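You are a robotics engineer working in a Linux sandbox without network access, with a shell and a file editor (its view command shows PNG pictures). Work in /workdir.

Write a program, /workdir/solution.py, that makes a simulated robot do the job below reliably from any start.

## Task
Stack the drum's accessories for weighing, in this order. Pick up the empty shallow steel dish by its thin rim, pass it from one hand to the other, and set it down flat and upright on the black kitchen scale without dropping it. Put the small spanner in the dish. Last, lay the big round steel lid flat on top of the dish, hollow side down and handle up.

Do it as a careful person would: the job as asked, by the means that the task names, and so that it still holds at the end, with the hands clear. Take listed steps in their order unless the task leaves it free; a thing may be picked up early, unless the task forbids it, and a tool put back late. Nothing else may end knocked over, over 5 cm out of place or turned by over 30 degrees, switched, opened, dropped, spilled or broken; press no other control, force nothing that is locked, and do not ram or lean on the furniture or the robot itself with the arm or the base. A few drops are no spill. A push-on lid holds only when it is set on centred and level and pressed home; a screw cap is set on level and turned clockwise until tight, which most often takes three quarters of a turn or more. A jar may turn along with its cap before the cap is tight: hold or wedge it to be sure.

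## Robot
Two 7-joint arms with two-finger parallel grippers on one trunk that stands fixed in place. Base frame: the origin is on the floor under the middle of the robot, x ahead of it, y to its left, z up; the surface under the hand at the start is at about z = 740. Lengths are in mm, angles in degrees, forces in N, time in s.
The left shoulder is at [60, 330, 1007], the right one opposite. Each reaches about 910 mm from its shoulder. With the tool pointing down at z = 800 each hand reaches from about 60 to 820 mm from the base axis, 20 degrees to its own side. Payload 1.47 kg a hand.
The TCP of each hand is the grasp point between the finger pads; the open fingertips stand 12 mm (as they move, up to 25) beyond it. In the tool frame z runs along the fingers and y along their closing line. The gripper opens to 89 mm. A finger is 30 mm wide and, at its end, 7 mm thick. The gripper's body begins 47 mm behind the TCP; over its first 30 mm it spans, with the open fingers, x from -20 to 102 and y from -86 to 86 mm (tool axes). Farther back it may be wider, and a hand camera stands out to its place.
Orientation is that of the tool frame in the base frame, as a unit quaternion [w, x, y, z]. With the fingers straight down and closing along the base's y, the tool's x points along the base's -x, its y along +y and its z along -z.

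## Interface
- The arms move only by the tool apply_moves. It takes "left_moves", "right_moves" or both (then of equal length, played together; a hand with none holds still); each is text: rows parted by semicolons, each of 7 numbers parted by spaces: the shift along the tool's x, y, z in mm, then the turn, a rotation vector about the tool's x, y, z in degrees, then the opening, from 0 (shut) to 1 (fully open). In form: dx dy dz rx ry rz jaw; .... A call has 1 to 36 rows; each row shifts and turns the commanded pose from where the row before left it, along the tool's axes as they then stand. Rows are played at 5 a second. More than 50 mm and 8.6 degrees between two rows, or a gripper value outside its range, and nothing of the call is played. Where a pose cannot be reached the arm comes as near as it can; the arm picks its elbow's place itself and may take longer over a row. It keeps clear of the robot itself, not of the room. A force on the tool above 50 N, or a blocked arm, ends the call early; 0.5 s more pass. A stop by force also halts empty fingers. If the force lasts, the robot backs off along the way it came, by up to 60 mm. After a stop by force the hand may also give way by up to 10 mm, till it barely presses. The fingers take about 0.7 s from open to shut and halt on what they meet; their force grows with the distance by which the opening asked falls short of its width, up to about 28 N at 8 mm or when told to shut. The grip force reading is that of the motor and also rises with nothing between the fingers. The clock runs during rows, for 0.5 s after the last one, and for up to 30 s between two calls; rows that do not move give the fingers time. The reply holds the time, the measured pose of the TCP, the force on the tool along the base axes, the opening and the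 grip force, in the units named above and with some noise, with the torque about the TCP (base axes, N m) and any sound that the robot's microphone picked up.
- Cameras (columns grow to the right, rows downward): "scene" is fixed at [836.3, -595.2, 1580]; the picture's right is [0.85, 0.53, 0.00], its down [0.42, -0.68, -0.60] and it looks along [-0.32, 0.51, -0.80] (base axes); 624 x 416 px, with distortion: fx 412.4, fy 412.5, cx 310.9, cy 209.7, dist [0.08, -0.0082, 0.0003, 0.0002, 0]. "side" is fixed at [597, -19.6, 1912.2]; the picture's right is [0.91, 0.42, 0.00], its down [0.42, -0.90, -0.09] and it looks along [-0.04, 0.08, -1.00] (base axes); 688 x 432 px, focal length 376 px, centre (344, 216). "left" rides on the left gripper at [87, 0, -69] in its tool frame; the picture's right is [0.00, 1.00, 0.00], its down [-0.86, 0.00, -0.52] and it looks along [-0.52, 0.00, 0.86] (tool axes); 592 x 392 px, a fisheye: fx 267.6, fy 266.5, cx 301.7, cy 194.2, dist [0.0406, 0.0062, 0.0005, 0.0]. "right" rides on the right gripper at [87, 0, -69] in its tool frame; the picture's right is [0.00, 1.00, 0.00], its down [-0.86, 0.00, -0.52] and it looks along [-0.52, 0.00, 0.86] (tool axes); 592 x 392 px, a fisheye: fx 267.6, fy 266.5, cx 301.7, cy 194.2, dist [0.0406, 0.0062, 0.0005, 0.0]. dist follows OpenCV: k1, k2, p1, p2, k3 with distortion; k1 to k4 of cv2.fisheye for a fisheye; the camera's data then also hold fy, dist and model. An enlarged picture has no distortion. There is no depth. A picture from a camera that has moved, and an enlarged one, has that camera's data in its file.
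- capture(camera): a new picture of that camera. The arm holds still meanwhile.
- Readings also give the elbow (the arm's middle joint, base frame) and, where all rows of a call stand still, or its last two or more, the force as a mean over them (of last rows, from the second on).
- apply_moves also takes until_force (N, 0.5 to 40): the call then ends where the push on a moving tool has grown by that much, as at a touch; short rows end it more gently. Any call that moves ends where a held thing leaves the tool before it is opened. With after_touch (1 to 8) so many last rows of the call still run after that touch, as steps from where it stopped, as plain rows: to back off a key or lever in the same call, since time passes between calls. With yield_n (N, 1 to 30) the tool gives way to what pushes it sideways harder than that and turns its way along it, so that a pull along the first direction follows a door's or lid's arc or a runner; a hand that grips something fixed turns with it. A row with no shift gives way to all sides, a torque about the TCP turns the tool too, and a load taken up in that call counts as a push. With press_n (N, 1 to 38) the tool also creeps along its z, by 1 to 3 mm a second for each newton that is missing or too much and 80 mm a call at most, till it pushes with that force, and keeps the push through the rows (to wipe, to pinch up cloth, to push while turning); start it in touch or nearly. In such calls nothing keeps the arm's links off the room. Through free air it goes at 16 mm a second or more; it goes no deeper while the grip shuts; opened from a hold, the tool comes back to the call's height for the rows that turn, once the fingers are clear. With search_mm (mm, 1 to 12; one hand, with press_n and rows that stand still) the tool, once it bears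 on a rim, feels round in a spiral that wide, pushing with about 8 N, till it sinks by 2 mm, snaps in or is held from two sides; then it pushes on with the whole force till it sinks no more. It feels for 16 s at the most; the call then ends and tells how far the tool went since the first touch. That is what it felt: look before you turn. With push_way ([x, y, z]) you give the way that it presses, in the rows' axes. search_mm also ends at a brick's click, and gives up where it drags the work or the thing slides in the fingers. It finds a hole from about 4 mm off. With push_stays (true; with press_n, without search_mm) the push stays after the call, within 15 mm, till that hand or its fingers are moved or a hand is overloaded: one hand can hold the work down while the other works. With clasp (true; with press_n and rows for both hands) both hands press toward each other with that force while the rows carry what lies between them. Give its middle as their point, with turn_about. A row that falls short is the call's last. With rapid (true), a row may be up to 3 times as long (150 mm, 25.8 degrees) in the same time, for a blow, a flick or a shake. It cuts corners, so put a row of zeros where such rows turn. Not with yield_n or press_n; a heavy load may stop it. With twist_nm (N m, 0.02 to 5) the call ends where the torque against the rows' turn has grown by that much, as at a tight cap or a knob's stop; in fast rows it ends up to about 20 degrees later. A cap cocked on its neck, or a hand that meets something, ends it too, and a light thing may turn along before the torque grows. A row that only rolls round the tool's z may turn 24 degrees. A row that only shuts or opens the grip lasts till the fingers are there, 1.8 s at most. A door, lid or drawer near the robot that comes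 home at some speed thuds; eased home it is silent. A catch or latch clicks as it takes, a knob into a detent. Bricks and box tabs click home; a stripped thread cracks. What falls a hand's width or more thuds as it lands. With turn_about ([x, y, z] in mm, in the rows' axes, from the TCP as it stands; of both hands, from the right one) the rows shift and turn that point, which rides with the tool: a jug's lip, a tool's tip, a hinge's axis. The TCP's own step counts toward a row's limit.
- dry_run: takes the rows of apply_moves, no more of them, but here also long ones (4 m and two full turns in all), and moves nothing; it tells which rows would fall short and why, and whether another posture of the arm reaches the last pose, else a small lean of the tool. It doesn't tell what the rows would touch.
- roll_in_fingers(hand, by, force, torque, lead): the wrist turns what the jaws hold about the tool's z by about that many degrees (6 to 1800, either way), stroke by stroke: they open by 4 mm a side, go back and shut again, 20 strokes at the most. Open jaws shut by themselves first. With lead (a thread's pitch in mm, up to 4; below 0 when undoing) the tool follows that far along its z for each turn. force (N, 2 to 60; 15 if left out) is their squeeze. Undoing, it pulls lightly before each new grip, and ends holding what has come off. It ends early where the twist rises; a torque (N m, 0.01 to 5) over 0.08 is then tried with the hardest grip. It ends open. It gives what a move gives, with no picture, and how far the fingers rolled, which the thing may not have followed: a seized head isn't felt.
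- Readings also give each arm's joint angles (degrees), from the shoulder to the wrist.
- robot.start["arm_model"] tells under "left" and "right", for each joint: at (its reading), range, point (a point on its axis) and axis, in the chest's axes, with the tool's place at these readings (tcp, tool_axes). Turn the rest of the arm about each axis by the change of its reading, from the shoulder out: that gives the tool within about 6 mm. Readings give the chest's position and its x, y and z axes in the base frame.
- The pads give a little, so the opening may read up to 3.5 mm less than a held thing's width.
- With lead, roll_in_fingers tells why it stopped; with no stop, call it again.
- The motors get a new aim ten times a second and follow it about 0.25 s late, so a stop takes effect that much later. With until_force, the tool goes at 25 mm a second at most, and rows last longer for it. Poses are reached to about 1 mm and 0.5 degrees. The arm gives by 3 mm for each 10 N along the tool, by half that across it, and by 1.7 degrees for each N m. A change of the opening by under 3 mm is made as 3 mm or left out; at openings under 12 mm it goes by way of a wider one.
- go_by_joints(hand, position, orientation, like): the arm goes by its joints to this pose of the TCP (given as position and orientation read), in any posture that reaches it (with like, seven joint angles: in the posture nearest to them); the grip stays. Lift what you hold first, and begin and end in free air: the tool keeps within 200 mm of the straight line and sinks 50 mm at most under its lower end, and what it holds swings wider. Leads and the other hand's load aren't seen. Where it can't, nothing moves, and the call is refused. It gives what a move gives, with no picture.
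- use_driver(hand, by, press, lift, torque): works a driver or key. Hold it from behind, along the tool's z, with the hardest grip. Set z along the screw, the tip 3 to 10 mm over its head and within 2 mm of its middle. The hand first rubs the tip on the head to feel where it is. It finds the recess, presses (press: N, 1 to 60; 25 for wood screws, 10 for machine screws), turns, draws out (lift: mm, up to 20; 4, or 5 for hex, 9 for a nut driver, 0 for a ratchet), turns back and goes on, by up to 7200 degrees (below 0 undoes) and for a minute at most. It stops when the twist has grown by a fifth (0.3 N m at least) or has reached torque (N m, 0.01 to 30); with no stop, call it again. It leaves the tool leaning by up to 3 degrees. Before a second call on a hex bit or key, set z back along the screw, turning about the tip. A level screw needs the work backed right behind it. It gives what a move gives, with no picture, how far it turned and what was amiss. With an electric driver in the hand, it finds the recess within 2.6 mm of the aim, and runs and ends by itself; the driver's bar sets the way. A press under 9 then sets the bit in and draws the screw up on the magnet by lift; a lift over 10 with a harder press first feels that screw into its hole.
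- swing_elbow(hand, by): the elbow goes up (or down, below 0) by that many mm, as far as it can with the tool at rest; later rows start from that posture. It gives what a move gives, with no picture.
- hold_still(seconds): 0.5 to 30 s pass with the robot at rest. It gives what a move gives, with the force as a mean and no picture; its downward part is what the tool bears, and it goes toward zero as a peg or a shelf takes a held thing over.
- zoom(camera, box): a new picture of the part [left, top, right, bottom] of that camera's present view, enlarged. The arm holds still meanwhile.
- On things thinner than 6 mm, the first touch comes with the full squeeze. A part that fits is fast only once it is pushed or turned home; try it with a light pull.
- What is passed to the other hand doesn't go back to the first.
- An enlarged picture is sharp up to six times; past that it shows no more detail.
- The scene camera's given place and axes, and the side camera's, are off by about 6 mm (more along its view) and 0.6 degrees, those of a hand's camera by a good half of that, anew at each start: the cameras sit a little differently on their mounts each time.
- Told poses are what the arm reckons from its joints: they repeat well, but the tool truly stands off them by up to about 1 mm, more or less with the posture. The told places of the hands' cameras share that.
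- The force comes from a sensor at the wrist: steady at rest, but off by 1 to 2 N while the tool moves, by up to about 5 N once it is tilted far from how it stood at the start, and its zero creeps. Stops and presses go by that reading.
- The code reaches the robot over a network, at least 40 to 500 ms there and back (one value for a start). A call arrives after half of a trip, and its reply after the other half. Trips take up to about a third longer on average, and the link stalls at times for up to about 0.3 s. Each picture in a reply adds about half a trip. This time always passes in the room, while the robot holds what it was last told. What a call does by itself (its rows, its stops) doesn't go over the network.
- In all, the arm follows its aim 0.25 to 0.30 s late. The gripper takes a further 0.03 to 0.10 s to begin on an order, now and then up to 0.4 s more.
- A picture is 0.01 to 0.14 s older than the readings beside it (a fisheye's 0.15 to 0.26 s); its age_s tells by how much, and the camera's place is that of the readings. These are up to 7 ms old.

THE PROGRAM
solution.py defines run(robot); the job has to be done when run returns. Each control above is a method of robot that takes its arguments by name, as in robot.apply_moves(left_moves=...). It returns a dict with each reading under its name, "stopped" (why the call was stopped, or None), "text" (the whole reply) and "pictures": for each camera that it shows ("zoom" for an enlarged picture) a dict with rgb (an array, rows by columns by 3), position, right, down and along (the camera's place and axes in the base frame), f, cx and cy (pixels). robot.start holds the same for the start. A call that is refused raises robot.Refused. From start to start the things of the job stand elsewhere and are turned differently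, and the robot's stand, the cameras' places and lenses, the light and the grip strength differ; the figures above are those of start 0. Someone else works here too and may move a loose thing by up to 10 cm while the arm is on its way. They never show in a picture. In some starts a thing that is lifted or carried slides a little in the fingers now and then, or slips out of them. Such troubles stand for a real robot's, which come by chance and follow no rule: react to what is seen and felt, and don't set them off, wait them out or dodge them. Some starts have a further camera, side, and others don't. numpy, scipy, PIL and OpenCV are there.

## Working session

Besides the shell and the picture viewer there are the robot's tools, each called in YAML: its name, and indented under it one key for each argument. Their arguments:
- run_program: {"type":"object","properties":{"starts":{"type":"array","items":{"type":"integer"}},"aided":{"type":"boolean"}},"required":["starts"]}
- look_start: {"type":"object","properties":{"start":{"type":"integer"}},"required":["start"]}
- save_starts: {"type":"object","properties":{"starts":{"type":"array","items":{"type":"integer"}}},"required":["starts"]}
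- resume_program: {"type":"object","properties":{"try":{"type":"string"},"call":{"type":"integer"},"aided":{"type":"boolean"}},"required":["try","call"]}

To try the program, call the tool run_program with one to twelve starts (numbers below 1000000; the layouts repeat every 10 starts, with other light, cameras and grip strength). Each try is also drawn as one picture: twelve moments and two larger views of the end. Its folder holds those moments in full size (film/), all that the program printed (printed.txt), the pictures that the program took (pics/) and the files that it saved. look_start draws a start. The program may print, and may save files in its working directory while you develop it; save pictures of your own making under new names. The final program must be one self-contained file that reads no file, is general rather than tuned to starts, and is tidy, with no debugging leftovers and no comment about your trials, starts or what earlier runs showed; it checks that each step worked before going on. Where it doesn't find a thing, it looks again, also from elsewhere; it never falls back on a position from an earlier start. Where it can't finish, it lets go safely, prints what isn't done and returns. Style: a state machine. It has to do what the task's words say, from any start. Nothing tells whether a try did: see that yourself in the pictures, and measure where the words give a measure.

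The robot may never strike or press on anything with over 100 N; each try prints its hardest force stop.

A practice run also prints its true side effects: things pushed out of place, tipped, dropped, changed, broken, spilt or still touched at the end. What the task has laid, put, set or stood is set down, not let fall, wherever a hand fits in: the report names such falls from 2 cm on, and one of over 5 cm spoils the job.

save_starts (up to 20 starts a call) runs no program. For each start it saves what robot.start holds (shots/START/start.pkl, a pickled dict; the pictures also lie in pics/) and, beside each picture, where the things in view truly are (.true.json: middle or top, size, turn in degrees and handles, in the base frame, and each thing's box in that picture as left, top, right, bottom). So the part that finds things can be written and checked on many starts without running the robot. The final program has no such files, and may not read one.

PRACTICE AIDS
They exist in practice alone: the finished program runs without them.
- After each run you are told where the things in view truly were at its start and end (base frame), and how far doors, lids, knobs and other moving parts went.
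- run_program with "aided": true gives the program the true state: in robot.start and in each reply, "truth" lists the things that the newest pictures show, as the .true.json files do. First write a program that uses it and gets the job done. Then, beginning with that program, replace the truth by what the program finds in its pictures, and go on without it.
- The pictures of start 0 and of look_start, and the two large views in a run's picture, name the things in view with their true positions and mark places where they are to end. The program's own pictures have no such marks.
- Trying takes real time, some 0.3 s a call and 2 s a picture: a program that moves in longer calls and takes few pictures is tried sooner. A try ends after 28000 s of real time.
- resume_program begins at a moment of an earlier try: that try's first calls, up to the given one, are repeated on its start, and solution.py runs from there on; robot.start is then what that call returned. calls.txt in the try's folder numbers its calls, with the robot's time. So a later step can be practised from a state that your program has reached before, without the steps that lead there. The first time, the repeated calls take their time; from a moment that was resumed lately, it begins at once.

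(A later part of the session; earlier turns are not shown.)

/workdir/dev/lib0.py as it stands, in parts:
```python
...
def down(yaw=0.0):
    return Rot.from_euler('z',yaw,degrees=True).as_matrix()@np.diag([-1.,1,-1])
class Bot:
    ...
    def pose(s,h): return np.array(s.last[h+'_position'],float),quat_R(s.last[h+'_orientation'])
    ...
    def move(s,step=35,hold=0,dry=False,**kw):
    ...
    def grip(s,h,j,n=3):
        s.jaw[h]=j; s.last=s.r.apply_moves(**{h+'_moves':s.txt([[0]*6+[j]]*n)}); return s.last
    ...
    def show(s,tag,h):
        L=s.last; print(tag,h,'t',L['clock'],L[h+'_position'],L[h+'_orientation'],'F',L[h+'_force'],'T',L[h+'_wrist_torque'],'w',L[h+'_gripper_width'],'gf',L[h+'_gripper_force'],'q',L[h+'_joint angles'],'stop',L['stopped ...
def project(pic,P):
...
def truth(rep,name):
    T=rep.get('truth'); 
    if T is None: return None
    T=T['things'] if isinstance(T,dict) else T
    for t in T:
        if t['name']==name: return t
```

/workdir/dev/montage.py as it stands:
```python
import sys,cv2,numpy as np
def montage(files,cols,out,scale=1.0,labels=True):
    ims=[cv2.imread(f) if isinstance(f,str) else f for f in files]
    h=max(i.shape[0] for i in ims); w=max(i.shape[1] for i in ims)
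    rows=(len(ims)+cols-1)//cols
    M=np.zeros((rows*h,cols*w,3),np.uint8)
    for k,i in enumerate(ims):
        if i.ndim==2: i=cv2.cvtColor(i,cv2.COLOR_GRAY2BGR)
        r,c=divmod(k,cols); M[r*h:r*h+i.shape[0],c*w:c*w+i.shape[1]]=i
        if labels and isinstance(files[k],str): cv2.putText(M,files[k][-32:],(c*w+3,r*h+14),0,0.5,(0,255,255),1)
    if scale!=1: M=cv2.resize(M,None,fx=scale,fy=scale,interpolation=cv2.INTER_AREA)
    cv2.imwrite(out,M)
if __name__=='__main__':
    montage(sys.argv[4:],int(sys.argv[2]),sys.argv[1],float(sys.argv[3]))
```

View /workdir/dev/m.png

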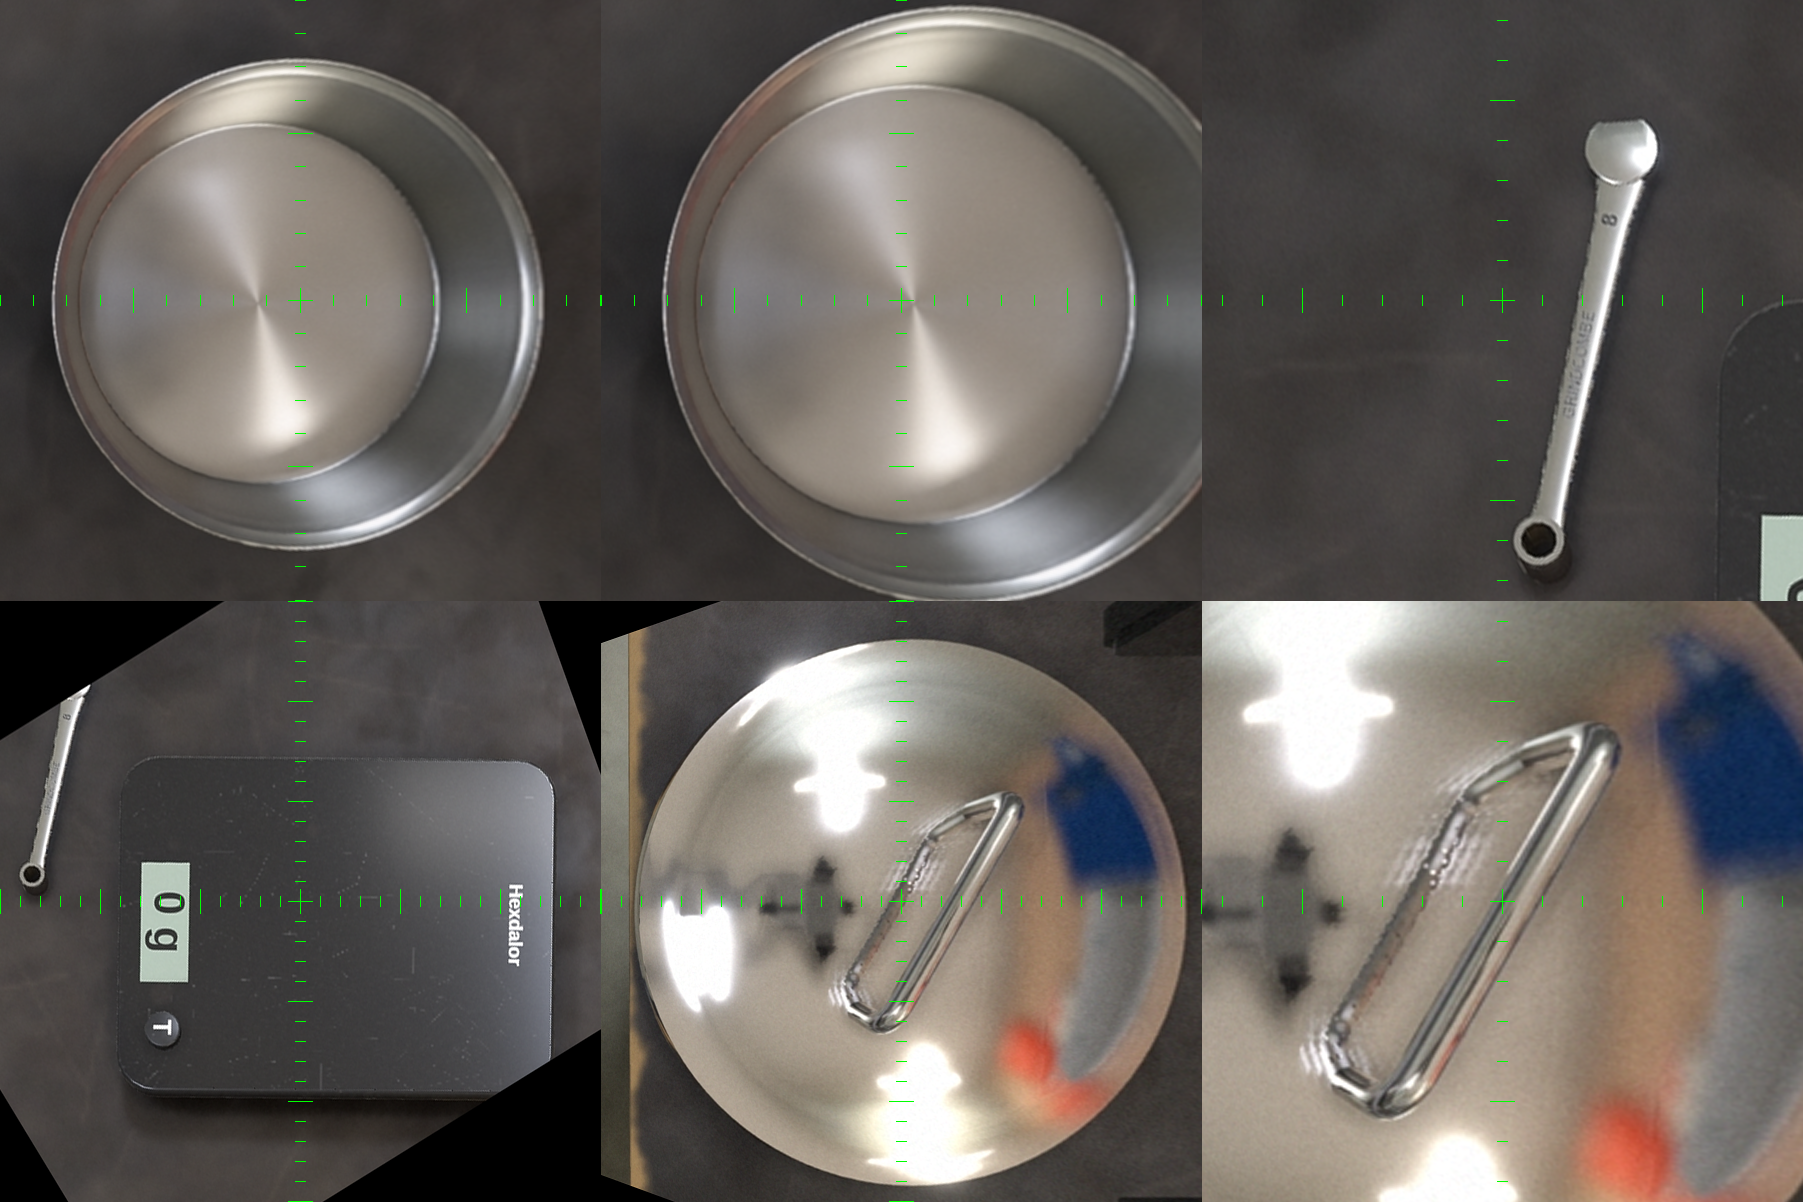

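```bash
cd /workdir; cat dev/lib0.py > solution.py; cat >> solution.py <<'E'
def rx(a): return Rot.from_euler('x',a,degrees=True).as_matrix()
def ry(a): return Rot.from_euler('y',a,degrees=True).as_matrix()
def run(robot):
    b=Bot(robot); S=robot.start
    def T(n,cam=None,tag=''):
        r=b.last if cam is None else robot.capture(camera=cam)
        t=truth(r,n); print('   ',tag,n,t and (t['centre'],t['yaw'],t['tilt'],t['foot_top_z'])); return t
    D='steel parts dish'
    dish=np.array(truth(S,D)['centre']); pan=np.array(truth(S,'kitchen scale pan')['top'])
    b.move(right=([dish[0],dish[1]-70,880],down(-90),0.45),left=([520,190,900],down(90),1))
    b.move(right=([dish[0],dish[1]-70,830],down(-179),0.45),left=([520,190,790],down(90),0.7)); b.show('',"right")
    for j in(0.7,0.45,0.25,0.1,0):
        b.move(left=([520,190,772],down(90),j),hold=3)
        b.move(left=([520,190,748],down(90),j),step=1,until_force=3); b.show('touch %s'%j,'left')
        b.move(left=([520,190,772],down(90),j))
    b.move(left=([520,190,900],down(179),0.45))
    dish=np.array(T(D,'right')['centre'])
    b.move(right=([dish[0],dish[1]-71,830],down(-180),0.45))
    dish=np.array(T(D,'right')['centre'])
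    b.move(right=([dish[0],dish[1]-71,780],down(-180),0.45),step=8,until_force=5); b.show('down','right')
    T(D,'right')
    b.grip('right',0); b.show('grip','right'); T(D,'right')
    b.move(right=([dish[0],dish[1]-71,820],down(-180),0),step=8,hold=3); b.show('lift','right'); print(b.last['right_mean force']); T(D,'right')
    def zs(c,w=70):
        u,v=project(S['pictures']['scene'],c); robot.zoom(camera='scene',box=[int(u-w),int(v-w*2/3),int(u+w),int(v+w*2/3)])
    zs(dish+[0,0,50])
    H=np.array([pan[0]-20,pan[1],838])
    b.move(right=(H+[0,-71,0],down(-180)@rx(-10),0),step=20,hold=3); b.show('carry','right'); t=T(D,'right')
    for lean in(0,10,20):
        print(lean,b.move(left=(H+[0,71,0],down(180)@rx(lean),0.35),dry=True)['text'])
    c=np.array(t['centre'])
    b.move(left=([c[0],c[1]+80,900],down(180)@rx(10),0.35)); b.show('over','left'); T(D,'left'); print(b.last['text'])
    b.move(left=([c[0],c[1]+71,c[2]+19],down(180)@rx(10),0.35),step=8,until_force=5); b.show('at','left'); T(D,'left'); print(b.last['text'])
    robot.capture(camera='scene'); robot.capture(camera='side')
    b.grip('left',0); b.show('grip','left'); b.show('grip','right'); T(D,'left')
    b.grip('right',0.35); b.show('rel','left'); b.show('rel','right'); T(D,'left')
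    p,R=b.pose('right'); b.move(right=(p-70*R[:,2],R),step=15); T(D,'left')
    b.move(right=([500,-250,950],down(-180)))
    p,R=b.pose('left'); b.move(left=(p-[0,0,60],R),step=3,until_force=3); b.show('set','left'); T(D,'left')
    b.grip('left',0.35); T(D,'left')
    p,R=b.pose('left'); b.move(left=(p-70*R[:,2],R),step=15); T(D,'left'); zs(pan)
E
```

```text
(no output)
```

run_program:
  starts: [4]
  aided: true

```text
start 4: the program ran to its end; ended at 77 s after 53 calls; force stops 0; side effects: none; picture: runs/003_start4/film.png
truly, at the start (base frame, mm): steel parts dish middle [592.0, -196.0, 761.0], turned 15.0 degrees; kitchen scale pan top [658.0, 10.0, 758.0], turned -90.0 degrees; spanner middle [440.0, -17.0, 743.0], turned 171.0 degrees; drum lid middle [562.0, 394.0, 772.0], turned -40.0 degrees; kitchen scale tare button middle [554.0, -45.0, 759.0], slid to -0.0 (shut 0.0, open 2.0); kitchen scale middle [640.0, 10.0, 749.0], turned -90.0 degrees
truly, at the end (base frame, mm): steel parts dish middle [634.0, -19.0, 779.0], turned 26.0 degrees; kitchen scale pan top [680.0, 36.0, 758.0], turned -106.0 degrees; spanner middle [440.0, -17.0, 743.0], turned 171.0 degrees; drum lid middle [562.0, 394.0, 772.0], turned -40.0 degrees; kitchen scale tare button middle [565.0, 12.0, 759.0], slid to -0.0 (shut 0.0, open 2.0); kitchen scale middle [663.0, 41.0, 749.0], turned -106.0 degrees; washer middle [858.0, -247.0, 760.0], turned -90.0 degrees; washer middle [861.0, -323.0, 760.0], turned -90.0 degrees; wide washer middle [872.0, -295.0, 766.0], turned -88.0 degrees; sleeve nut middle [874.0, -255.0, 763.0], turned 153.0 degrees; sleeve nut middle [875.0, -286.0, 763.0], turned -145.0 degrees; washer middle [880.0,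 -263.0, 768.0], turned -90.0 degrees; washer middle [854.0, -383.0, 760.0], turned -90.0 degrees; sleeve nut middle [872.0, -353.0, 764.0], turned -23.0 degrees; sleeve nut middle [885.0, -334.0, 765.0], turned -123.0 degrees; washer middle [880.0, -338.0, 760.0], turned 38.0 degrees
truly, parts that move: kitchen scale tare button slides from 0 (shut) to 2 (open) mm: -0 at the start, -0 to -0 on the way, -0 at the end
4 [605.0, 101.0, 900.4] [-0.065, 0.998, -0.004, -0.002] F [-0.2, 0.1, 0.1] T [-0.03, -0.02, 0.0] w 30.8 gf 0.1 q [66.8, 44.0, -58.4, 86.6, 30.9, 72.0, 5.0] stop None
     steel parts dish ([633.0, -7.0, 796.0], 17.0, 28, [730.0, 863.0])
clock: 55.4
left_position: [605.0, 101.0, 900.4]
left_orientation: [-0.065, 0.998, -0.004, -0.002]
left_force: [-0.2, 0.1, 0.1]
left_wrist_torque: [-0.03, -0.02, 0.0]
left_gripper_width: 30.8
left_gripper_force: 0.1
left_joint angles: [66.8, 44.0, -58.4, 86.6, 30.9, 72.0, 5.0]
left_elbow: [188.9, 141.9, 1199.1]
left hand out of reach, approached as far as the arm can: row 1 (row 1: the arm would meet the other arm; short by 7.0 mm and 0.0 degrees)
right_position: [638.4, -61.2, 842.0]
right_orientation: [0.082, 0.997, 0.004, 0.0]
right_force: [-1.7, -2.5, 4.4]
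right_wrist_torque: [0.14, 0.26, 0.17]
right_gripper_width: 6.8
right_gripper_force: 20.8
right_joint angles: [63.5, 62.5, -63.4, 71.4, 44.9, 77.4, 4.6]
right_elbow: [223.1, -108.9, 1121.0]
left joints allow a turn about the tool's z of: [200.0, -10.0]
chest position: [-0.2, -0.0, 1006.9]
chest axes: [[1.0, 0.0, 0.0002], [0.0, 1.0, 0.0001], [-0.0002, -0.0001, 1.0]]
grip left t 58.1 [605.0, 101.0, 900.5] [-0.065, 0.998, -0.004, -0.002] F [-0.2, 0.1, 0.1] T [-0.02, -0.02, 0.01] w 0.0 gf 16.9 q [66.8, 44.0, -58.4, 86.6, 30.9, 72.0, 5.0] stop None
grip right t 58.1 [638.4, -61.2, 842.0] [0.082, 0.997, 0.004, 0.0] F [-1.7, -2.4, 4.1] T [0.17, 0.23, 0.16] w 6.8 gf 21.3 q [63.5, 62.5, -63.4, 71.4, 45.0, 77.3, 4.6] stop None
     steel parts dish ([633.0, -7.0, 796.0], 17.0, 28, [730.0, 863.0])
rel left t 61.2 [605.2, 101.0, 900.4] [-0.065, 0.998, -0.004, -0.002] F [-0.1, 0.2, -0.1] T [-0.03, -0.02, 0.01] w 0.0 gf 17.3 q [66.8, 44.0, -58.4, 86.6, 30.9, 72.0, 5.0] stop None
rel right t 61.2 [638.2, -61.5, 842.4] [0.081, 0.997, 0.005, -0.003] F [1.0, -1.8, 0.1] T [-0.11, 0.09, -0.02] w 31.5 gf 0.9 q [63.1, 62.4, -63.1, 71.0, 44.8, 77.9, 4.7] stop None
     steel parts dish ([633.0, -14.0, 788.0], 26.0, 14, [747.0, 830.0])
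     steel parts dish ([634.0, -19.0, 779.0], 26.0, 0, [758.0, 800.0])
set left t 72.0 [605.0, 100.7, 840.0] [-0.065, 0.998, -0.004, -0.002] F [-0.2, 0.1, 0.1] T [-0.02, -0.03, 0.0] w 0.0 gf 16.8 q [65.4, 47.5, -54.3, 90.4, 33.5, 64.8, 4.2] stop None
     steel parts dish ([634.0, -19.0, 779.0], 26.0, 0, [758.0, 800.0])
     steel parts dish ([634.0, -19.0, 779.0], 26.0, 0, [758.0, 800.0])
     steel parts dish ([634.0, -19.0, 779.0], 26.0, 0, [758.0, 800.0])
```

```bash
cd /workdir/runs/003_start4; grep -v -E '^(left_|right_|chest|clock|left joints|right joints)' printed.txt | cut -c1-330 | head -40; ls pics | grep png | tr '\n' ' '; cd /workdir;  python3 dev/montage.py dev/m.png 3 1 $(ls runs/003_start4/pics/*.png | sed -n 7,15p)
```

```text
 right t 6.4 [592.5, -265.9, 831.0] [0.0, 1.0, 0.009, 0.0] F [0.1, 0.0, 0.0] T [-0.02, 0.01, 0.0] w 40.3 gf 0.0 q [64.1, 47.0, -68.7, 108.1, 50.3, 62.4, -26.3] stop None
touch 0.7 left t 11.6 [520.1, 189.7, 760.3] [-0.002, -0.706, 0.708, 0.0] F [0.0, 0.1, 0.2] T [-0.01, -0.01, 0.0] w 61.9 gf 0.0 q [58.6, 30.0, -41.5, 124.3, 33.3, 37.3, -96.8] stop stopped in row 14 (left hand): the force on the tool changed by as much as was asked; the commanded pose now lies on the row's line, as far along as t
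touch 0.45 left t 17.4 [520.9, 190.3, 763.5] [-0.001, -0.706, 0.708, 0.0] F [-0.2, 0.0, 0.5] T [0.01, -0.02, 0.0] w 39.9 gf 0.0 q [58.4, 29.3, -41.5, 124.3, 32.5, 37.5, -96.3] stop stopped in row 12 (left hand): the force on the tool changed by as much as was asked; the commanded pose now lies on the row's line, as far along as 
touch 0.25 left t 22.5 [519.5, 189.4, 764.9] [-0.001, 0.708, -0.707, 0.001] F [0.0, -0.1, 0.5] T [0.02, 0.01, 0.0] w 22.0 gf 0.0 q [58.7, 28.9, -41.5, 124.8, 32.0, 37.1, -95.5] stop stopped in row 9 (left hand): the force on the tool changed by as much as was asked; the commanded pose now lies on the row's line, as far along as 
touch 0.1 left t 27.7 [519.9, 188.7, 764.6] [-0.002, -0.706, 0.708, 0.003] F [-0.3, 0.1, 0.2] T [-0.01, -0.01, 0.0] w 8.0 gf 0.1 q [58.2, 29.1, -41.1, 124.2, 31.4, 37.8, -95.3] stop stopped in row 10 (left hand): the force on the tool changed by as much as was asked; the commanded pose now lies on the row's line, as far along as
touch 0 left t 33.1 [520.1, 190.6, 764.1] [-0.003, 0.709, -0.705, 0.001] F [0.0, -0.1, 0.0] T [0.0, -0.01, 0.0] w 0.0 gf 17.1 q [58.1, 28.8, -41.0, 124.9, 31.5, 36.6, -94.9] stop stopped in row 10 (left hand): the force on the tool changed by as much as was asked; the commanded pose now lies on the row's line, as far along as th
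     steel parts dish ([504.0, -181.0, 761.0], 16.0, 0, [740.0, 782.0])
     steel parts dish ([504.0, -181.0, 761.0], 16.0, 0, [740.0, 782.0])
down right t 42.1 [503.9, -251.5, 780.0] [0.0, 1.0, -0.001, -0.002] F [0.1, 0.2, -0.2] T [-0.03, 0.01, 0.0] w 40.3 gf 0.1 q [78.3, 42.0, -70.0, 128.4, 54.9, 50.2, -27.9] stop None
     steel parts dish ([504.0, -181.0, 761.0], 16.0, 0, [740.0, 782.0])
grip right t 44.2 [504.3, -250.1, 781.7] [-0.008, 1.0, 0.001, -0.001] F [-0.5, 1.5, 2.9] T [0.45, 0.02, 0.05] w 14.1 gf 20.9 q [78.1, 41.4, -70.0, 128.4, 55.2, 50.5, -28.5] stop None
     steel parts dish ([504.0, -183.0, 761.0], 15.0, 1, [740.0, 783.0])
lift right t 47.0 [503.1, -252.6, 818.1] [0.01, 1.0, -0.003, -0.002] F [-0.1, 0.1, -2.4] T [-0.09, 0.09, 0.03] w 6.1 gf 20.6 q [84.0, 40.4, -77.7, 128.1, 49.6, 54.5, -24.3] stop None
[-0.22, 0.15, -2.2]
     steel parts dish ([504.0, -193.0, 775.0], 14.0, 21, [723.0, 827.0])
carry right t 51.4 [638.5, -61.4, 842.0] [0.082, 0.997, 0.005, 0.0] F [-1.9, -1.9, 3.8] T [0.12, 0.23, 0.17] w 6.8 gf 21.2 q [63.5, 62.5, -63.4, 71.4, 45.0, 77.4, 4.5] stop None
     steel parts dish ([633.0, -8.0, 796.0], 17.0, 28, [730.0, 863.0])
0 every row is in reach
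10 left hand would fall short: row 5 (row 5: the arm would meet the other arm; short by 34.0 mm and 2.0 degrees; no clear posture reaches the last pose from here; it does with the tool turned by [-11.0, -10.0, -2.0] degrees about the base axes)
20 left hand would fall short: row 4, 5 (row 4: the arm would meet the other arm; short by 34.0 mm and 4.0 degrees; no clear posture reaches the last pose from here; it does with the tool turned by [-21.0, -20.0, -7.0] degrees about the base axes)
over left t 54.1 [605.5, 101.4, 900.3] [-0.064, 0.998, 0.0, -0.002] F [0.1, 0.0, 0.0] T [0.0, 0.01, 0.0] w 30.8 gf 0.0 q [66.7, 44.1, -58.4, 86.5, 31.0, 72.0, 5.3] stop None
     steel parts dish ([633.0, -7.0, 796.0], 17.0, 28, [730.0, 863.0])
left hand out of reach, approached as far as the arm can: row 4 (row 4: the arm would meet the other arm; short by 8.0 mm and 0.0 degrees)
at left t 55.4 [605.0, 101.0, 900.4] [-0.065, 0.998, -0.004, -0.002] F [-0.2, 0.1, 0.1] T [-0.03, -0.02, 0.0] w 30.8 gf 0.1 q [66.8, 44.0, -58.4, 86.6, 30.9, 72.0, 5.0] stop None
     steel parts dish ([633.0, -7.0, 796.0], 17.0, 28, [730.0, 863.0])
left hand out of reach, approached as far as the arm can: row 1 (row 1: the arm would meet the other arm; short by 7.0 mm and 0.0 degrees)
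grip left t 58.1 [605.0, 101.0, 900.5] [-0.065, 0.998, -0.004, -0.002] F [-0.2, 0.1, 0.1] T [-0.02, -0.02, 0.01] w 0.0 gf 16.9 q [66.8, 44.0, -58.4, 86.6, 30.9, 72.0, 5.0] stop None
grip right t 58.1 [638.4, -61.2, 842.0] [0.082, 0.997, 0.004, 0.0] F [-1.7, -2.4, 4.1] T [0.17, 0.23, 0.16] w 6.8 gf 21.3 q [63.5, 62.5, -63.4, 71.4, 45.0, 77.3, 4.6] stop None
     steel parts dish ([633.0, -7.0, 796.0], 17.0, 28, [730.0, 863.0])
rel left t 61.2 [605.2, 101.0, 900.4] [-0.065, 0.998, -0.004, -0.002] F [-0.1, 0.2, -0.1] T [-0.03, -0.02, 0.01] w 0.0 gf 17.3 q [66.8, 44.0, -58.4, 86.6, 30.9, 72.0, 5.0] stop None
rel right t 61.2 [638.2, -61.5, 842.4] [0.081, 0.997, 0.005, -0.003] F [1.0, -1.8, 0.1] T [-0.11, 0.09, -0.02] w 31.5 gf 0.9 q [63.1, 62.4, -63.1, 71.0, 44.8, 77.9, 4.7] stop None
     steel parts dish ([633.0, -14.0, 788.0], 26.0, 14, [747.0, 830.0])
     steel parts dish ([634.0, -19.0, 779.0], 26.0, 0, [758.0, 800.0])
set left t 72.0 [605.0, 100.7, 840.0] [-0.065, 0.998, -0.004, -0.002] F [-0.2, 0.1, 0.1] T [-0.02, -0.03, 0.0] w 0.0 gf 16.8 q [65.4, 47.5, -54.3, 90.4, 33.5, 64.8, 4.2] stop None
     steel parts dish ([634.0, -19.0, 779.0], 26.0, 0, [758.0, 800.0])
     steel parts dish ([634.0, -19.0, 779.0], 26.0, 0, [758.0, 800.0])
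     steel parts dish ([634.0, -19.0, 779.0], 26.0, 0, [758.0, 800.0])
000_left.png 000_right.png 000_scene.png 000_side.png 025_right.png 028_right.png 030_right.png 033_right.png 035_right.png 036_zoom.png 039_right.png 044_left.png 046_left.png 047_scene.png 048_side.png 050_left.png 053_left.png 055_left.png 059_left.png 062_left.png 064_left.png 065_zoom.png 
```

View /workdir/dev/m.png

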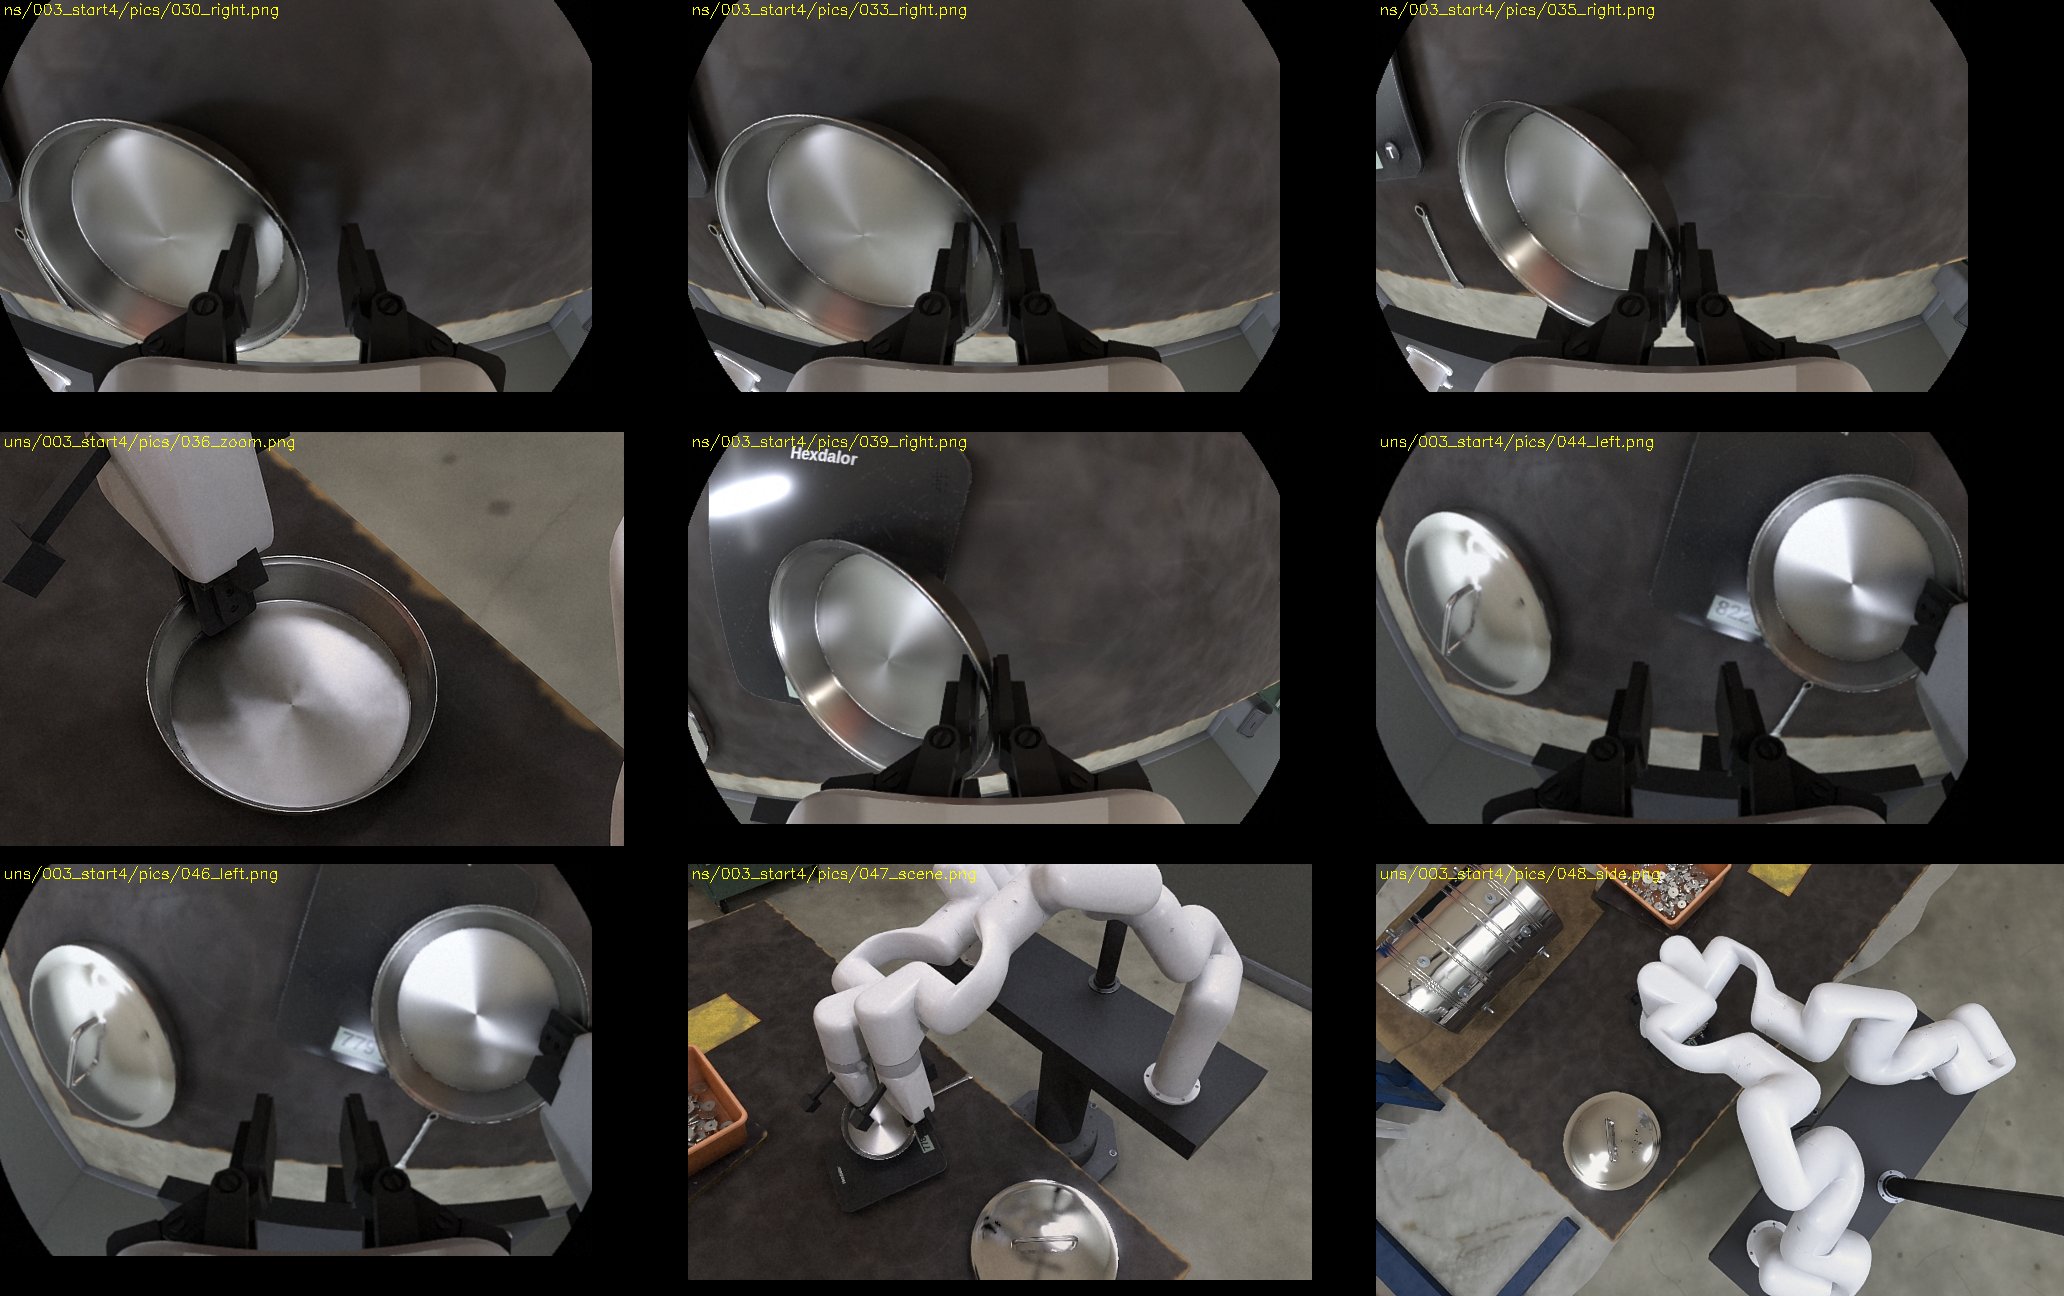

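```bash
cd /workdir; grep 'touch 0.7' runs/003_start4/printed.txt | cut -c170-; cat > dev/lib1.py <<'E'
import numpy as np, cv2, pickle, time, json
from scipy.spatial.transform import Rotation as Rot
UP=np.array([0,0,1.])
def unit(v): v=np.asarray(v,float); return v/np.linalg.norm(v)
def quat_R(q): return Rot.from_quat([q[1],q[2],q[3],q[0]]).as_matrix()
def turn(axis,deg): return Rot.from_rotvec(unit(axis)*np.radians(deg)).as_matrix()
def heading(a): return np.array([np.cos(np.radians(a)),np.sin(np.radians(a)),0])
def frame(x,z):
    z=unit(z); y=unit(np.cross(z,x)); return np.stack([np.cross(y,z),y,z],1)
def down(cam): return frame(heading(cam),-UP)
class Bot:
    def __init__(s,robot):
        s.r=robot; s.last=robot.start; s.jaw={h:1. for h in('left','right')}; s.cmd={h:s.pose(h) for h in s.jaw}; s.log=[]; s.things={}
        s.note(robot.start)
    def note(s,r):
        for t in r.get('truth',[]): s.things[t['name']]=t
    def pose(s,h): return np.array(s.last[h+'_position'],float),quat_R(s.last[h+'_orientation'])
    def path(s,h,p1,R1,step,pivot,turnstep):
        p,R=s.cmd[h]; p1=np.array(p1,float); pivot=np.array(pivot,float)
        az=lambda R:np.degrees(np.arctan2(R[1,0],R[0,0]))
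        wrap=(lambda a:(a+195)%360-195) if h=='left' else (lambda a:(a+165)%360-165)
        a0,a1=wrap(az(R)),wrap(az(R1))
        L0=turn(UP,-a0)@R; L1=turn(UP,-a1)@R1; rv=Rot.from_matrix(L0.T@L1).as_rotvec()
        c0,c1=p+R@pivot,p1+R1@pivot
        ang=np.hypot(a1-a0,np.degrees(np.linalg.norm(rv)))
        n=int(max(1,np.ceil(max(np.linalg.norm(c1-c0),np.linalg.norm(p1-p))/step),np.ceil(ang/turnstep)))
        w=np.ones(n) if step<5 else np.convolve(np.ones(n),[1,1,1]); ts=np.cumsum(w)/w.sum()
        out=[]
        for t in ts:
            Rt=turn(UP,a0+(a1-a0)*t)@L0@Rot.from_rotvec(rv*t).as_matrix(); out.append((c0+(c1-c0)*t-Rt@pivot,Rt))
        return out
    def rows(s,h,path,jaw):
        p,R=s.cmd[h]; out=[]
        for q,Q in path:
            out.append(' '.join('%.3f'%v for v in [*(R.T@(q-p)),*np.degrees(Rot.from_matrix(R.T@Q).as_rotvec()),jaw])); p,R=q,Q
        return '; '.join(out)
    def move(s,h,p,R=None,jaw=None,step=35,hold=1,pivot=(0,0,0),dry=False,turnstep=8,**kw):
        R=s.cmd[h][1] if R is None else R
        path=s.path(h,p,R,step,pivot,turnstep); path+=[path[-1]]*hold
        j=s.jaw[h] if jaw is None else jaw/89
        if dry: return s.r.dry_run(**{h+'_moves':s.rows(h,path[:36],j)})['text']
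        s.jaw[h]=j
        while path:
            part,path=path[:36],path[36:]
            s.last=s.r.apply_moves(**{h+'_moves':s.rows(h,part,j)},**kw); s.cmd[h]=part[-1]
            extra=[l for l in s.last['text'].split('\n') if not l.startswith(('left_','right_','chest','clock','left joints allow','right joints allow'))]
            if extra: print('   !',s.last['clock'],extra)
            if s.last['stopped'] or 'out of reach' in s.last['text']:
                s.cmd[h]=s.pose(h); return False
        return True
    def shift(s,h,d,**kw): return s.move(h,s.cmd[h][0]+d,**kw)
    def grip(s,h,j): return s.move(h,s.cmd[h][0],jaw=j,step=1,hold=1)
    def show(s,tag,h):
        L=s.last; print(tag,h,'t',L['clock'],L[h+'_position'],'F',L.get(h+'_mean force',L[h+'_force']),'T',L[h+'_wrist_torque'],'w',L[h+'_gripper_width'],'gf',L[h+'_gripper_force'],'q',np.round(L[h+'_joint angles']))
    def look(s,cam,tag,name=None,box=None):
        r=s.r.capture(camera=cam) if box is None else s.r.zoom(camera=cam,box=box); s.note(r); pic=list(r['pictures'].values())[0]
        s.log.append(dict(tag=tag,cam=cam,pic={k:v for k,v in pic.items() if k!='rgb'},png=cv2.imencode('.png',pic['rgb'])[1].tobytes(),truth=dict(s.things),read={k:v for k,v in s.last.items() if k not in('pictures','truth','text')}))
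        if name:
            t=s.things[name]; print('    see',tag,t['centre'],t['yaw'],t['tilt']); return np.array(t['centre'])
E
cat dev/lib1.py > solution.py; cat >> solution.py <<'E'
D='steel parts dish'; SP='spanner'; LID='drum lid'
SH={'left':np.array([60,330,1007.]),'right':np.array([60,-330,1007.])}
def rim(top,az,h,slope=20):
    u=heading(az); z=-np.cos(np.radians(slope))*UP-np.sin(np.radians(slope))*u
    R=frame(heading(az+(90 if h=='right' else -90)),z)
    return top+71.5*u+4*z,R
def run(robot):
    b=Bot(robot)
    try: job(b)
    finally: pickle.dump(b.log,open('log.pkl','wb'))
def job(b):
    c=np.array(b.things[D]['centre']); pan=np.array(b.things['kitchen scale pan']['top'])
    b.move('left',pan+[-140,60,170],down(-30),jaw=89); b.look('left','scale')
    b.move('left',[470,230,930],down(-30),jaw=36)
    p,R=rim(c+21*UP,225,'right')
    b.move('right',p-110*R[:,2],R,jaw=40)
    c=b.look('right','dish_far',D)
    for k in range(4):
        p,R=rim(c+21*UP,225,'right'); b.move('right',p-55*R[:,2],R)
        c2=b.look('right','dish_near',D)
        if np.linalg.norm(c2-c)>3: c=c2; continue
        b.move('right',p,R,step=6,until_force=5); c2=b.look('right','dish_at',D)
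        if np.linalg.norm(c2-c)>3: c=c2; b.move('right',p-55*R[:,2],R); continue
        break
    b.grip('right',0); b.show('grip','right')
    b.shift('right',40*UP,step=8,hold=3); b.show('lift','right'); c=b.look('right','dish_held',D)
    H=pan+(42+35)*UP; p,R=rim(H,270,'right'); b.move('right',p,R,step=20,pivot=R.T@(H-p),hold=3,turnstep=5); b.show('carry','right'); c=b.look('right','dish_held',D)
    p,R=rim(c+21*UP,90,'left'); b.move('left',p-60*R[:,2],R); c=b.look('left','dish_offer',D)
    p,R=rim(c+21*UP,90,'left'); b.move('left',p,R,step=6,until_force=4); b.show('at','left'); b.look('left','dish_offer_at',D)
    b.grip('left',0); b.show('grip','left'); b.show('grip','right'); b.look('scene','both',D)
    b.grip('right',32); b.show('rel','left'); b.show('rel','right')
    b.shift('right',-60*b.cmd['right'][1][:,2],step=15); c=b.look('left','dish_held',D)
    b.shift('left',np.r_[(pan-c)[:2],pan[2]+21+8-c[2]],step=6)
    b.shift('left',-20*UP,step=1.5,until_force=2.5); b.show('set','left'); b.look('left','dish_set',D)
    b.grip('left',28); b.shift('left',-70*b.cmd['left'][1][:,2],step=15); c=b.look('left','dish_on',D)
    s=np.array(b.things[SP]['centre']); h='left' if s[1]>0 else 'right'; o='right' if h=='left' else 'left'
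    b.move(o,[450,330 if o=='left' else -330,960],down(0))
    def sp_pose():
        t=b.things[SP]; s=np.array(t['centre']); ref=np.degrees(np.arctan2(*(s-SH[h])[1::-1])); a=(t['yaw']-ref+90)%180-90+ref
        return np.r_[s[:2],765.5],down(a)
    b.shift(h,50*UP)
    p,R=sp_pose(); b.move(h,p+130*UP,R,jaw=36); s=b.look(h,'sp_far',SP)
    for k in range(4):
        p,R=sp_pose(); b.move(h,p+40*UP,R); s2=b.look(h,'sp_near',SP)
        if np.linalg.norm(s2-s)>3: s=s2; continue
        b.move(h,p,R,step=4,until_force=4); s2=b.look(h,'sp_at',SP)
        if np.linalg.norm(s2-s)>3: s=s2; b.move(h,p+40*UP,R); continue
        break
    b.grip(h,0); b.show('grip',h); b.shift(h,30*UP,step=8,hold=3); b.show('lift',h); b.look(h,'sp_held',SP)
    b.shift(h,45*UP,step=15)
    ref=np.degrees(np.arctan2(*(c-SH[h])[1::-1])); R=frame(heading(ref+(90 if h=='left' else -90)),-UP+np.tan(np.radians(14))*heading(ref))
    tip=np.r_[c[:2],815]; b.move(h,tip-22*R[:,2],R,step=25,pivot=(0,0,22)); b.show('over',h); s=b.look(h,'sp_over',SP)
    b.shift(h,np.r_[(c-s)[:2],-35],step=8); b.shift(h,-25*UP,step=1.5,until_force=2.5); b.show('down',h); b.look(h,'sp_set',SP)
    b.grip(h,22); b.shift(h,60*UP,step=15); b.shift(h,-60*R[:,2],jaw=89); b.look(h,'sp_in',SP); c=np.array(b.things[D]['centre'])
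    if h=='right': b.move(h,[450,-330,960],down(0))
    h='left'
    def lid_pose():
        t=b.things[LID]; s=np.array(t['centre']); a=(t['yaw']+15+90)%180-90-15
        R=frame(heading(a),-UP+np.tan(np.radians(18))*heading(a))
        return np.r_[s[:2],799]-8*R[:,2],R
    p,R=lid_pose(); b.move(h,p+140*UP-60*heading(0),down(0),jaw=89); s=b.look(h,'lid_far',LID)
    for k in range(4):
        p,R=lid_pose(); b.move(h,p+50*UP,R,jaw=45); s2=b.look(h,'lid_near',LID)
        if np.linalg.norm(s2-s)>3: s=s2; continue
        b.move(h,p,R,step=5,until_force=4); b.show('at',h); s2=b.look(h,'lid_at',LID)
        if np.linalg.norm(s2-s)>3: s=s2; b.move(h,p+50*UP,R); continue
        break
    b.grip(h,0); b.show('grip',h); b.shift(h,30*UP,step=8,hold=3); b.show('lift',h); b.look(h,'lid_held',LID)
    b.shift(h,50*UP,step=12)
    ref=np.degrees(np.arctan2(*(c-SH[h])[1::-1])); R=frame(heading(ref),-UP+np.tan(np.radians(18))*heading(ref))
    b.move(h,np.r_[c[:2],879]-8*R[:,2],R,step=20,hold=3,turnstep=5); b.show('over',h); s=b.look(h,'lid_over',LID)
    b.shift(h,np.r_[(c-s)[:2],-15],step=8); b.shift(h,-45*UP,step=2,until_force=6); b.show('down',h); b.look(h,'lid_set',LID)
    b.grip(h,45); b.shift(h,60*UP,step=15); b.shift(h,-70*R[:,2],jaw=89); b.look(h,'lid_on',LID)
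    b.move(h,[450,330,960],down(0)); b.look('scene','end',LID)
E
cp solution.py dev/aided1.py
```

```text
96.8] stop stopped in row 14 (left hand): the force on the tool changed by as much as was asked; the commanded pose now lies on the row's line, as far along as the tool got
```

run_program:
  starts: [1]
  aided: true

```text
start 1: the program ran to its end; ended at 149 s after 72 calls; force stops 0; side effects: none; picture: runs/004_start1/film.png
truly, at the start (base frame, mm): steel parts dish middle [608.0, -322.0, 761.0], turned -142.0 degrees; kitchen scale pan top [708.0, -40.0, 758.0], turned -90.0 degrees; spanner middle [442.0, -168.0, 743.0], turned 94.0 degrees; drum lid middle [600.0, 330.0, 772.0], turned -143.0 degrees; kitchen scale tare button middle [604.0, -95.0, 759.0], slid to -0.0 (shut 0.0, open 2.0); kitchen scale middle [690.0, -40.0, 749.0], turned -90.0 degrees
truly, at the end (base frame, mm): steel parts dish middle [707.0, -38.0, 779.0], turned -99.0 degrees; kitchen scale pan top [708.0, -40.0, 758.0], turned -90.0 degrees; spanner middle [448.0, -167.0, 743.0], turned 93.0 degrees; drum lid middle [707.0, -38.0, 811.0], turned 150.0 degrees; kitchen scale tare button middle [604.0, -95.0, 759.0], slid to -0.0 (shut 0.0, open 2.0); kitchen scale middle [690.0, -40.0, 749.0], turned -90.0 degrees
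truly, parts that move: kitchen scale tare button slides from 0 (shut) to 2 (open) mm: -0 at the start, -0 to -0 on the way, -0 at the end
(right hand): the held thing left the tool; the commanded pose is now the measured one']
grip right t 79.5 [442.3, -168.8, 767.9] F [-0.4, -0.2, 2.78] T [-0.11, 0.02, 0.01] w 0.0 gf 22.7 q [ 52.  14. -28. 140.  13.  29. -81.]
lift right t 82.2 [442.0, -168.6, 797.3] F [-0.09, 0.17, 0.03] T [0.0, -0.02, 0.0] w 0.0 gf 22.4 q [ 53.   9. -30. 140.   8.  33. -77.]
    see sp_held [448.0, -167.0, 743.0] 93.0 1
over right t 90.5 [702.8, -42.4, 836.3] F [-0.2, 0.3, 0.1] T [-0.04, -0.05, 0.0] w 0.0 gf 22.6 q [ 54.  54. -45.  77.  45.  52.  68.]
    see sp_over [448.0, -167.0, 743.0] 93.0 1
   ! 94.3 ['right hand out of reach, approached as far as the arm can: row 12 (row 12: the arm is stretched; short by 7.0 mm and 0.0 degrees)']
   ! 96.1 ["stopped in row 4 (right hand): the force on the tool changed by as much as was asked; the commanded pose now lies on the row's line, as far along as the tool got"]
down right t 96.1 [772.3, -10.1, 824.4] F [-0.3, -0.3, 1.3] T [-0.08, -0.07, -0.01] w 0.0 gf 22.6 q [ 32.  78. -38.  25.  39.  68.  82.]
    see sp_set [448.0, -167.0, 743.0] 93.0 1
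   ! 100.4 ['right hand out of reach, approached as far as the arm can: row 4 (row 4: the arm is stretched; short by 8.0 mm and 0.0 degrees)']
    see sp_in [448.0, -167.0, 743.0] 93.0 1
    see lid_far [600.0, 330.0, 772.0] -143.0 0
    see lid_near [600.0, 330.0, 772.0] -143.0 0
at left t 116.2 [598.6, 327.3, 804.7] F [0.2, -0.2, 0.3] T [0.02, 0.04, 0.02] w 44.9 gf 0.1 q [ 12.  20. -11. 125. -20.  22.  57.]
    see lid_at [600.0, 330.0, 772.0] -143.0 0
grip left t 118.4 [598.4, 327.6, 804.8] F [-0.23, 0.32, 0.29] T [-0.15, 0.28, 0.03] w 9.7 gf 28.3 q [ 12.  20. -11. 125. -20.  22.  58.]
lift left t 121.2 [599.2, 328.1, 835.3] F [-0.05, 0.02, -3.21] T [-0.01, -0.01, 0.0] w 9.7 gf 27.9 q [ 12.  16. -10. 125. -18.  26.  56.]
    see lid_held [601.0, 330.0, 803.0] -143.0 0
over left t 130.1 [705.1, -37.6, 887.2] F [0.04, 0.01, -3.07] T [-0.01, 0.04, 0.0] w 9.7 gf 28.5 q [ 21.  48.  14.  67. -13.  48.   6.]
    see lid_over [708.0, -39.0, 855.0] 150.0 0
   ! 137.0 ["stopped in row 18 (left hand): the force on the tool changed by as much as was asked; the commanded pose now lies on the row's line, as far along as the tool got"]
down left t 137.0 [704.8, -36.9, 843.5] F [0.2, 0.0, -1.5] T [-0.02, -0.02, 0.01] w 9.7 gf 28.5 q [ 21.  50.  13.  70. -14.  43.   7.]
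    see lid_set [707.0, -38.0, 811.0] 150.0 0
    see lid_on [707.0, -38.0, 811.0] 150.0 0
    see end [707.0, -38.0, 811.0] 150.0 0
```

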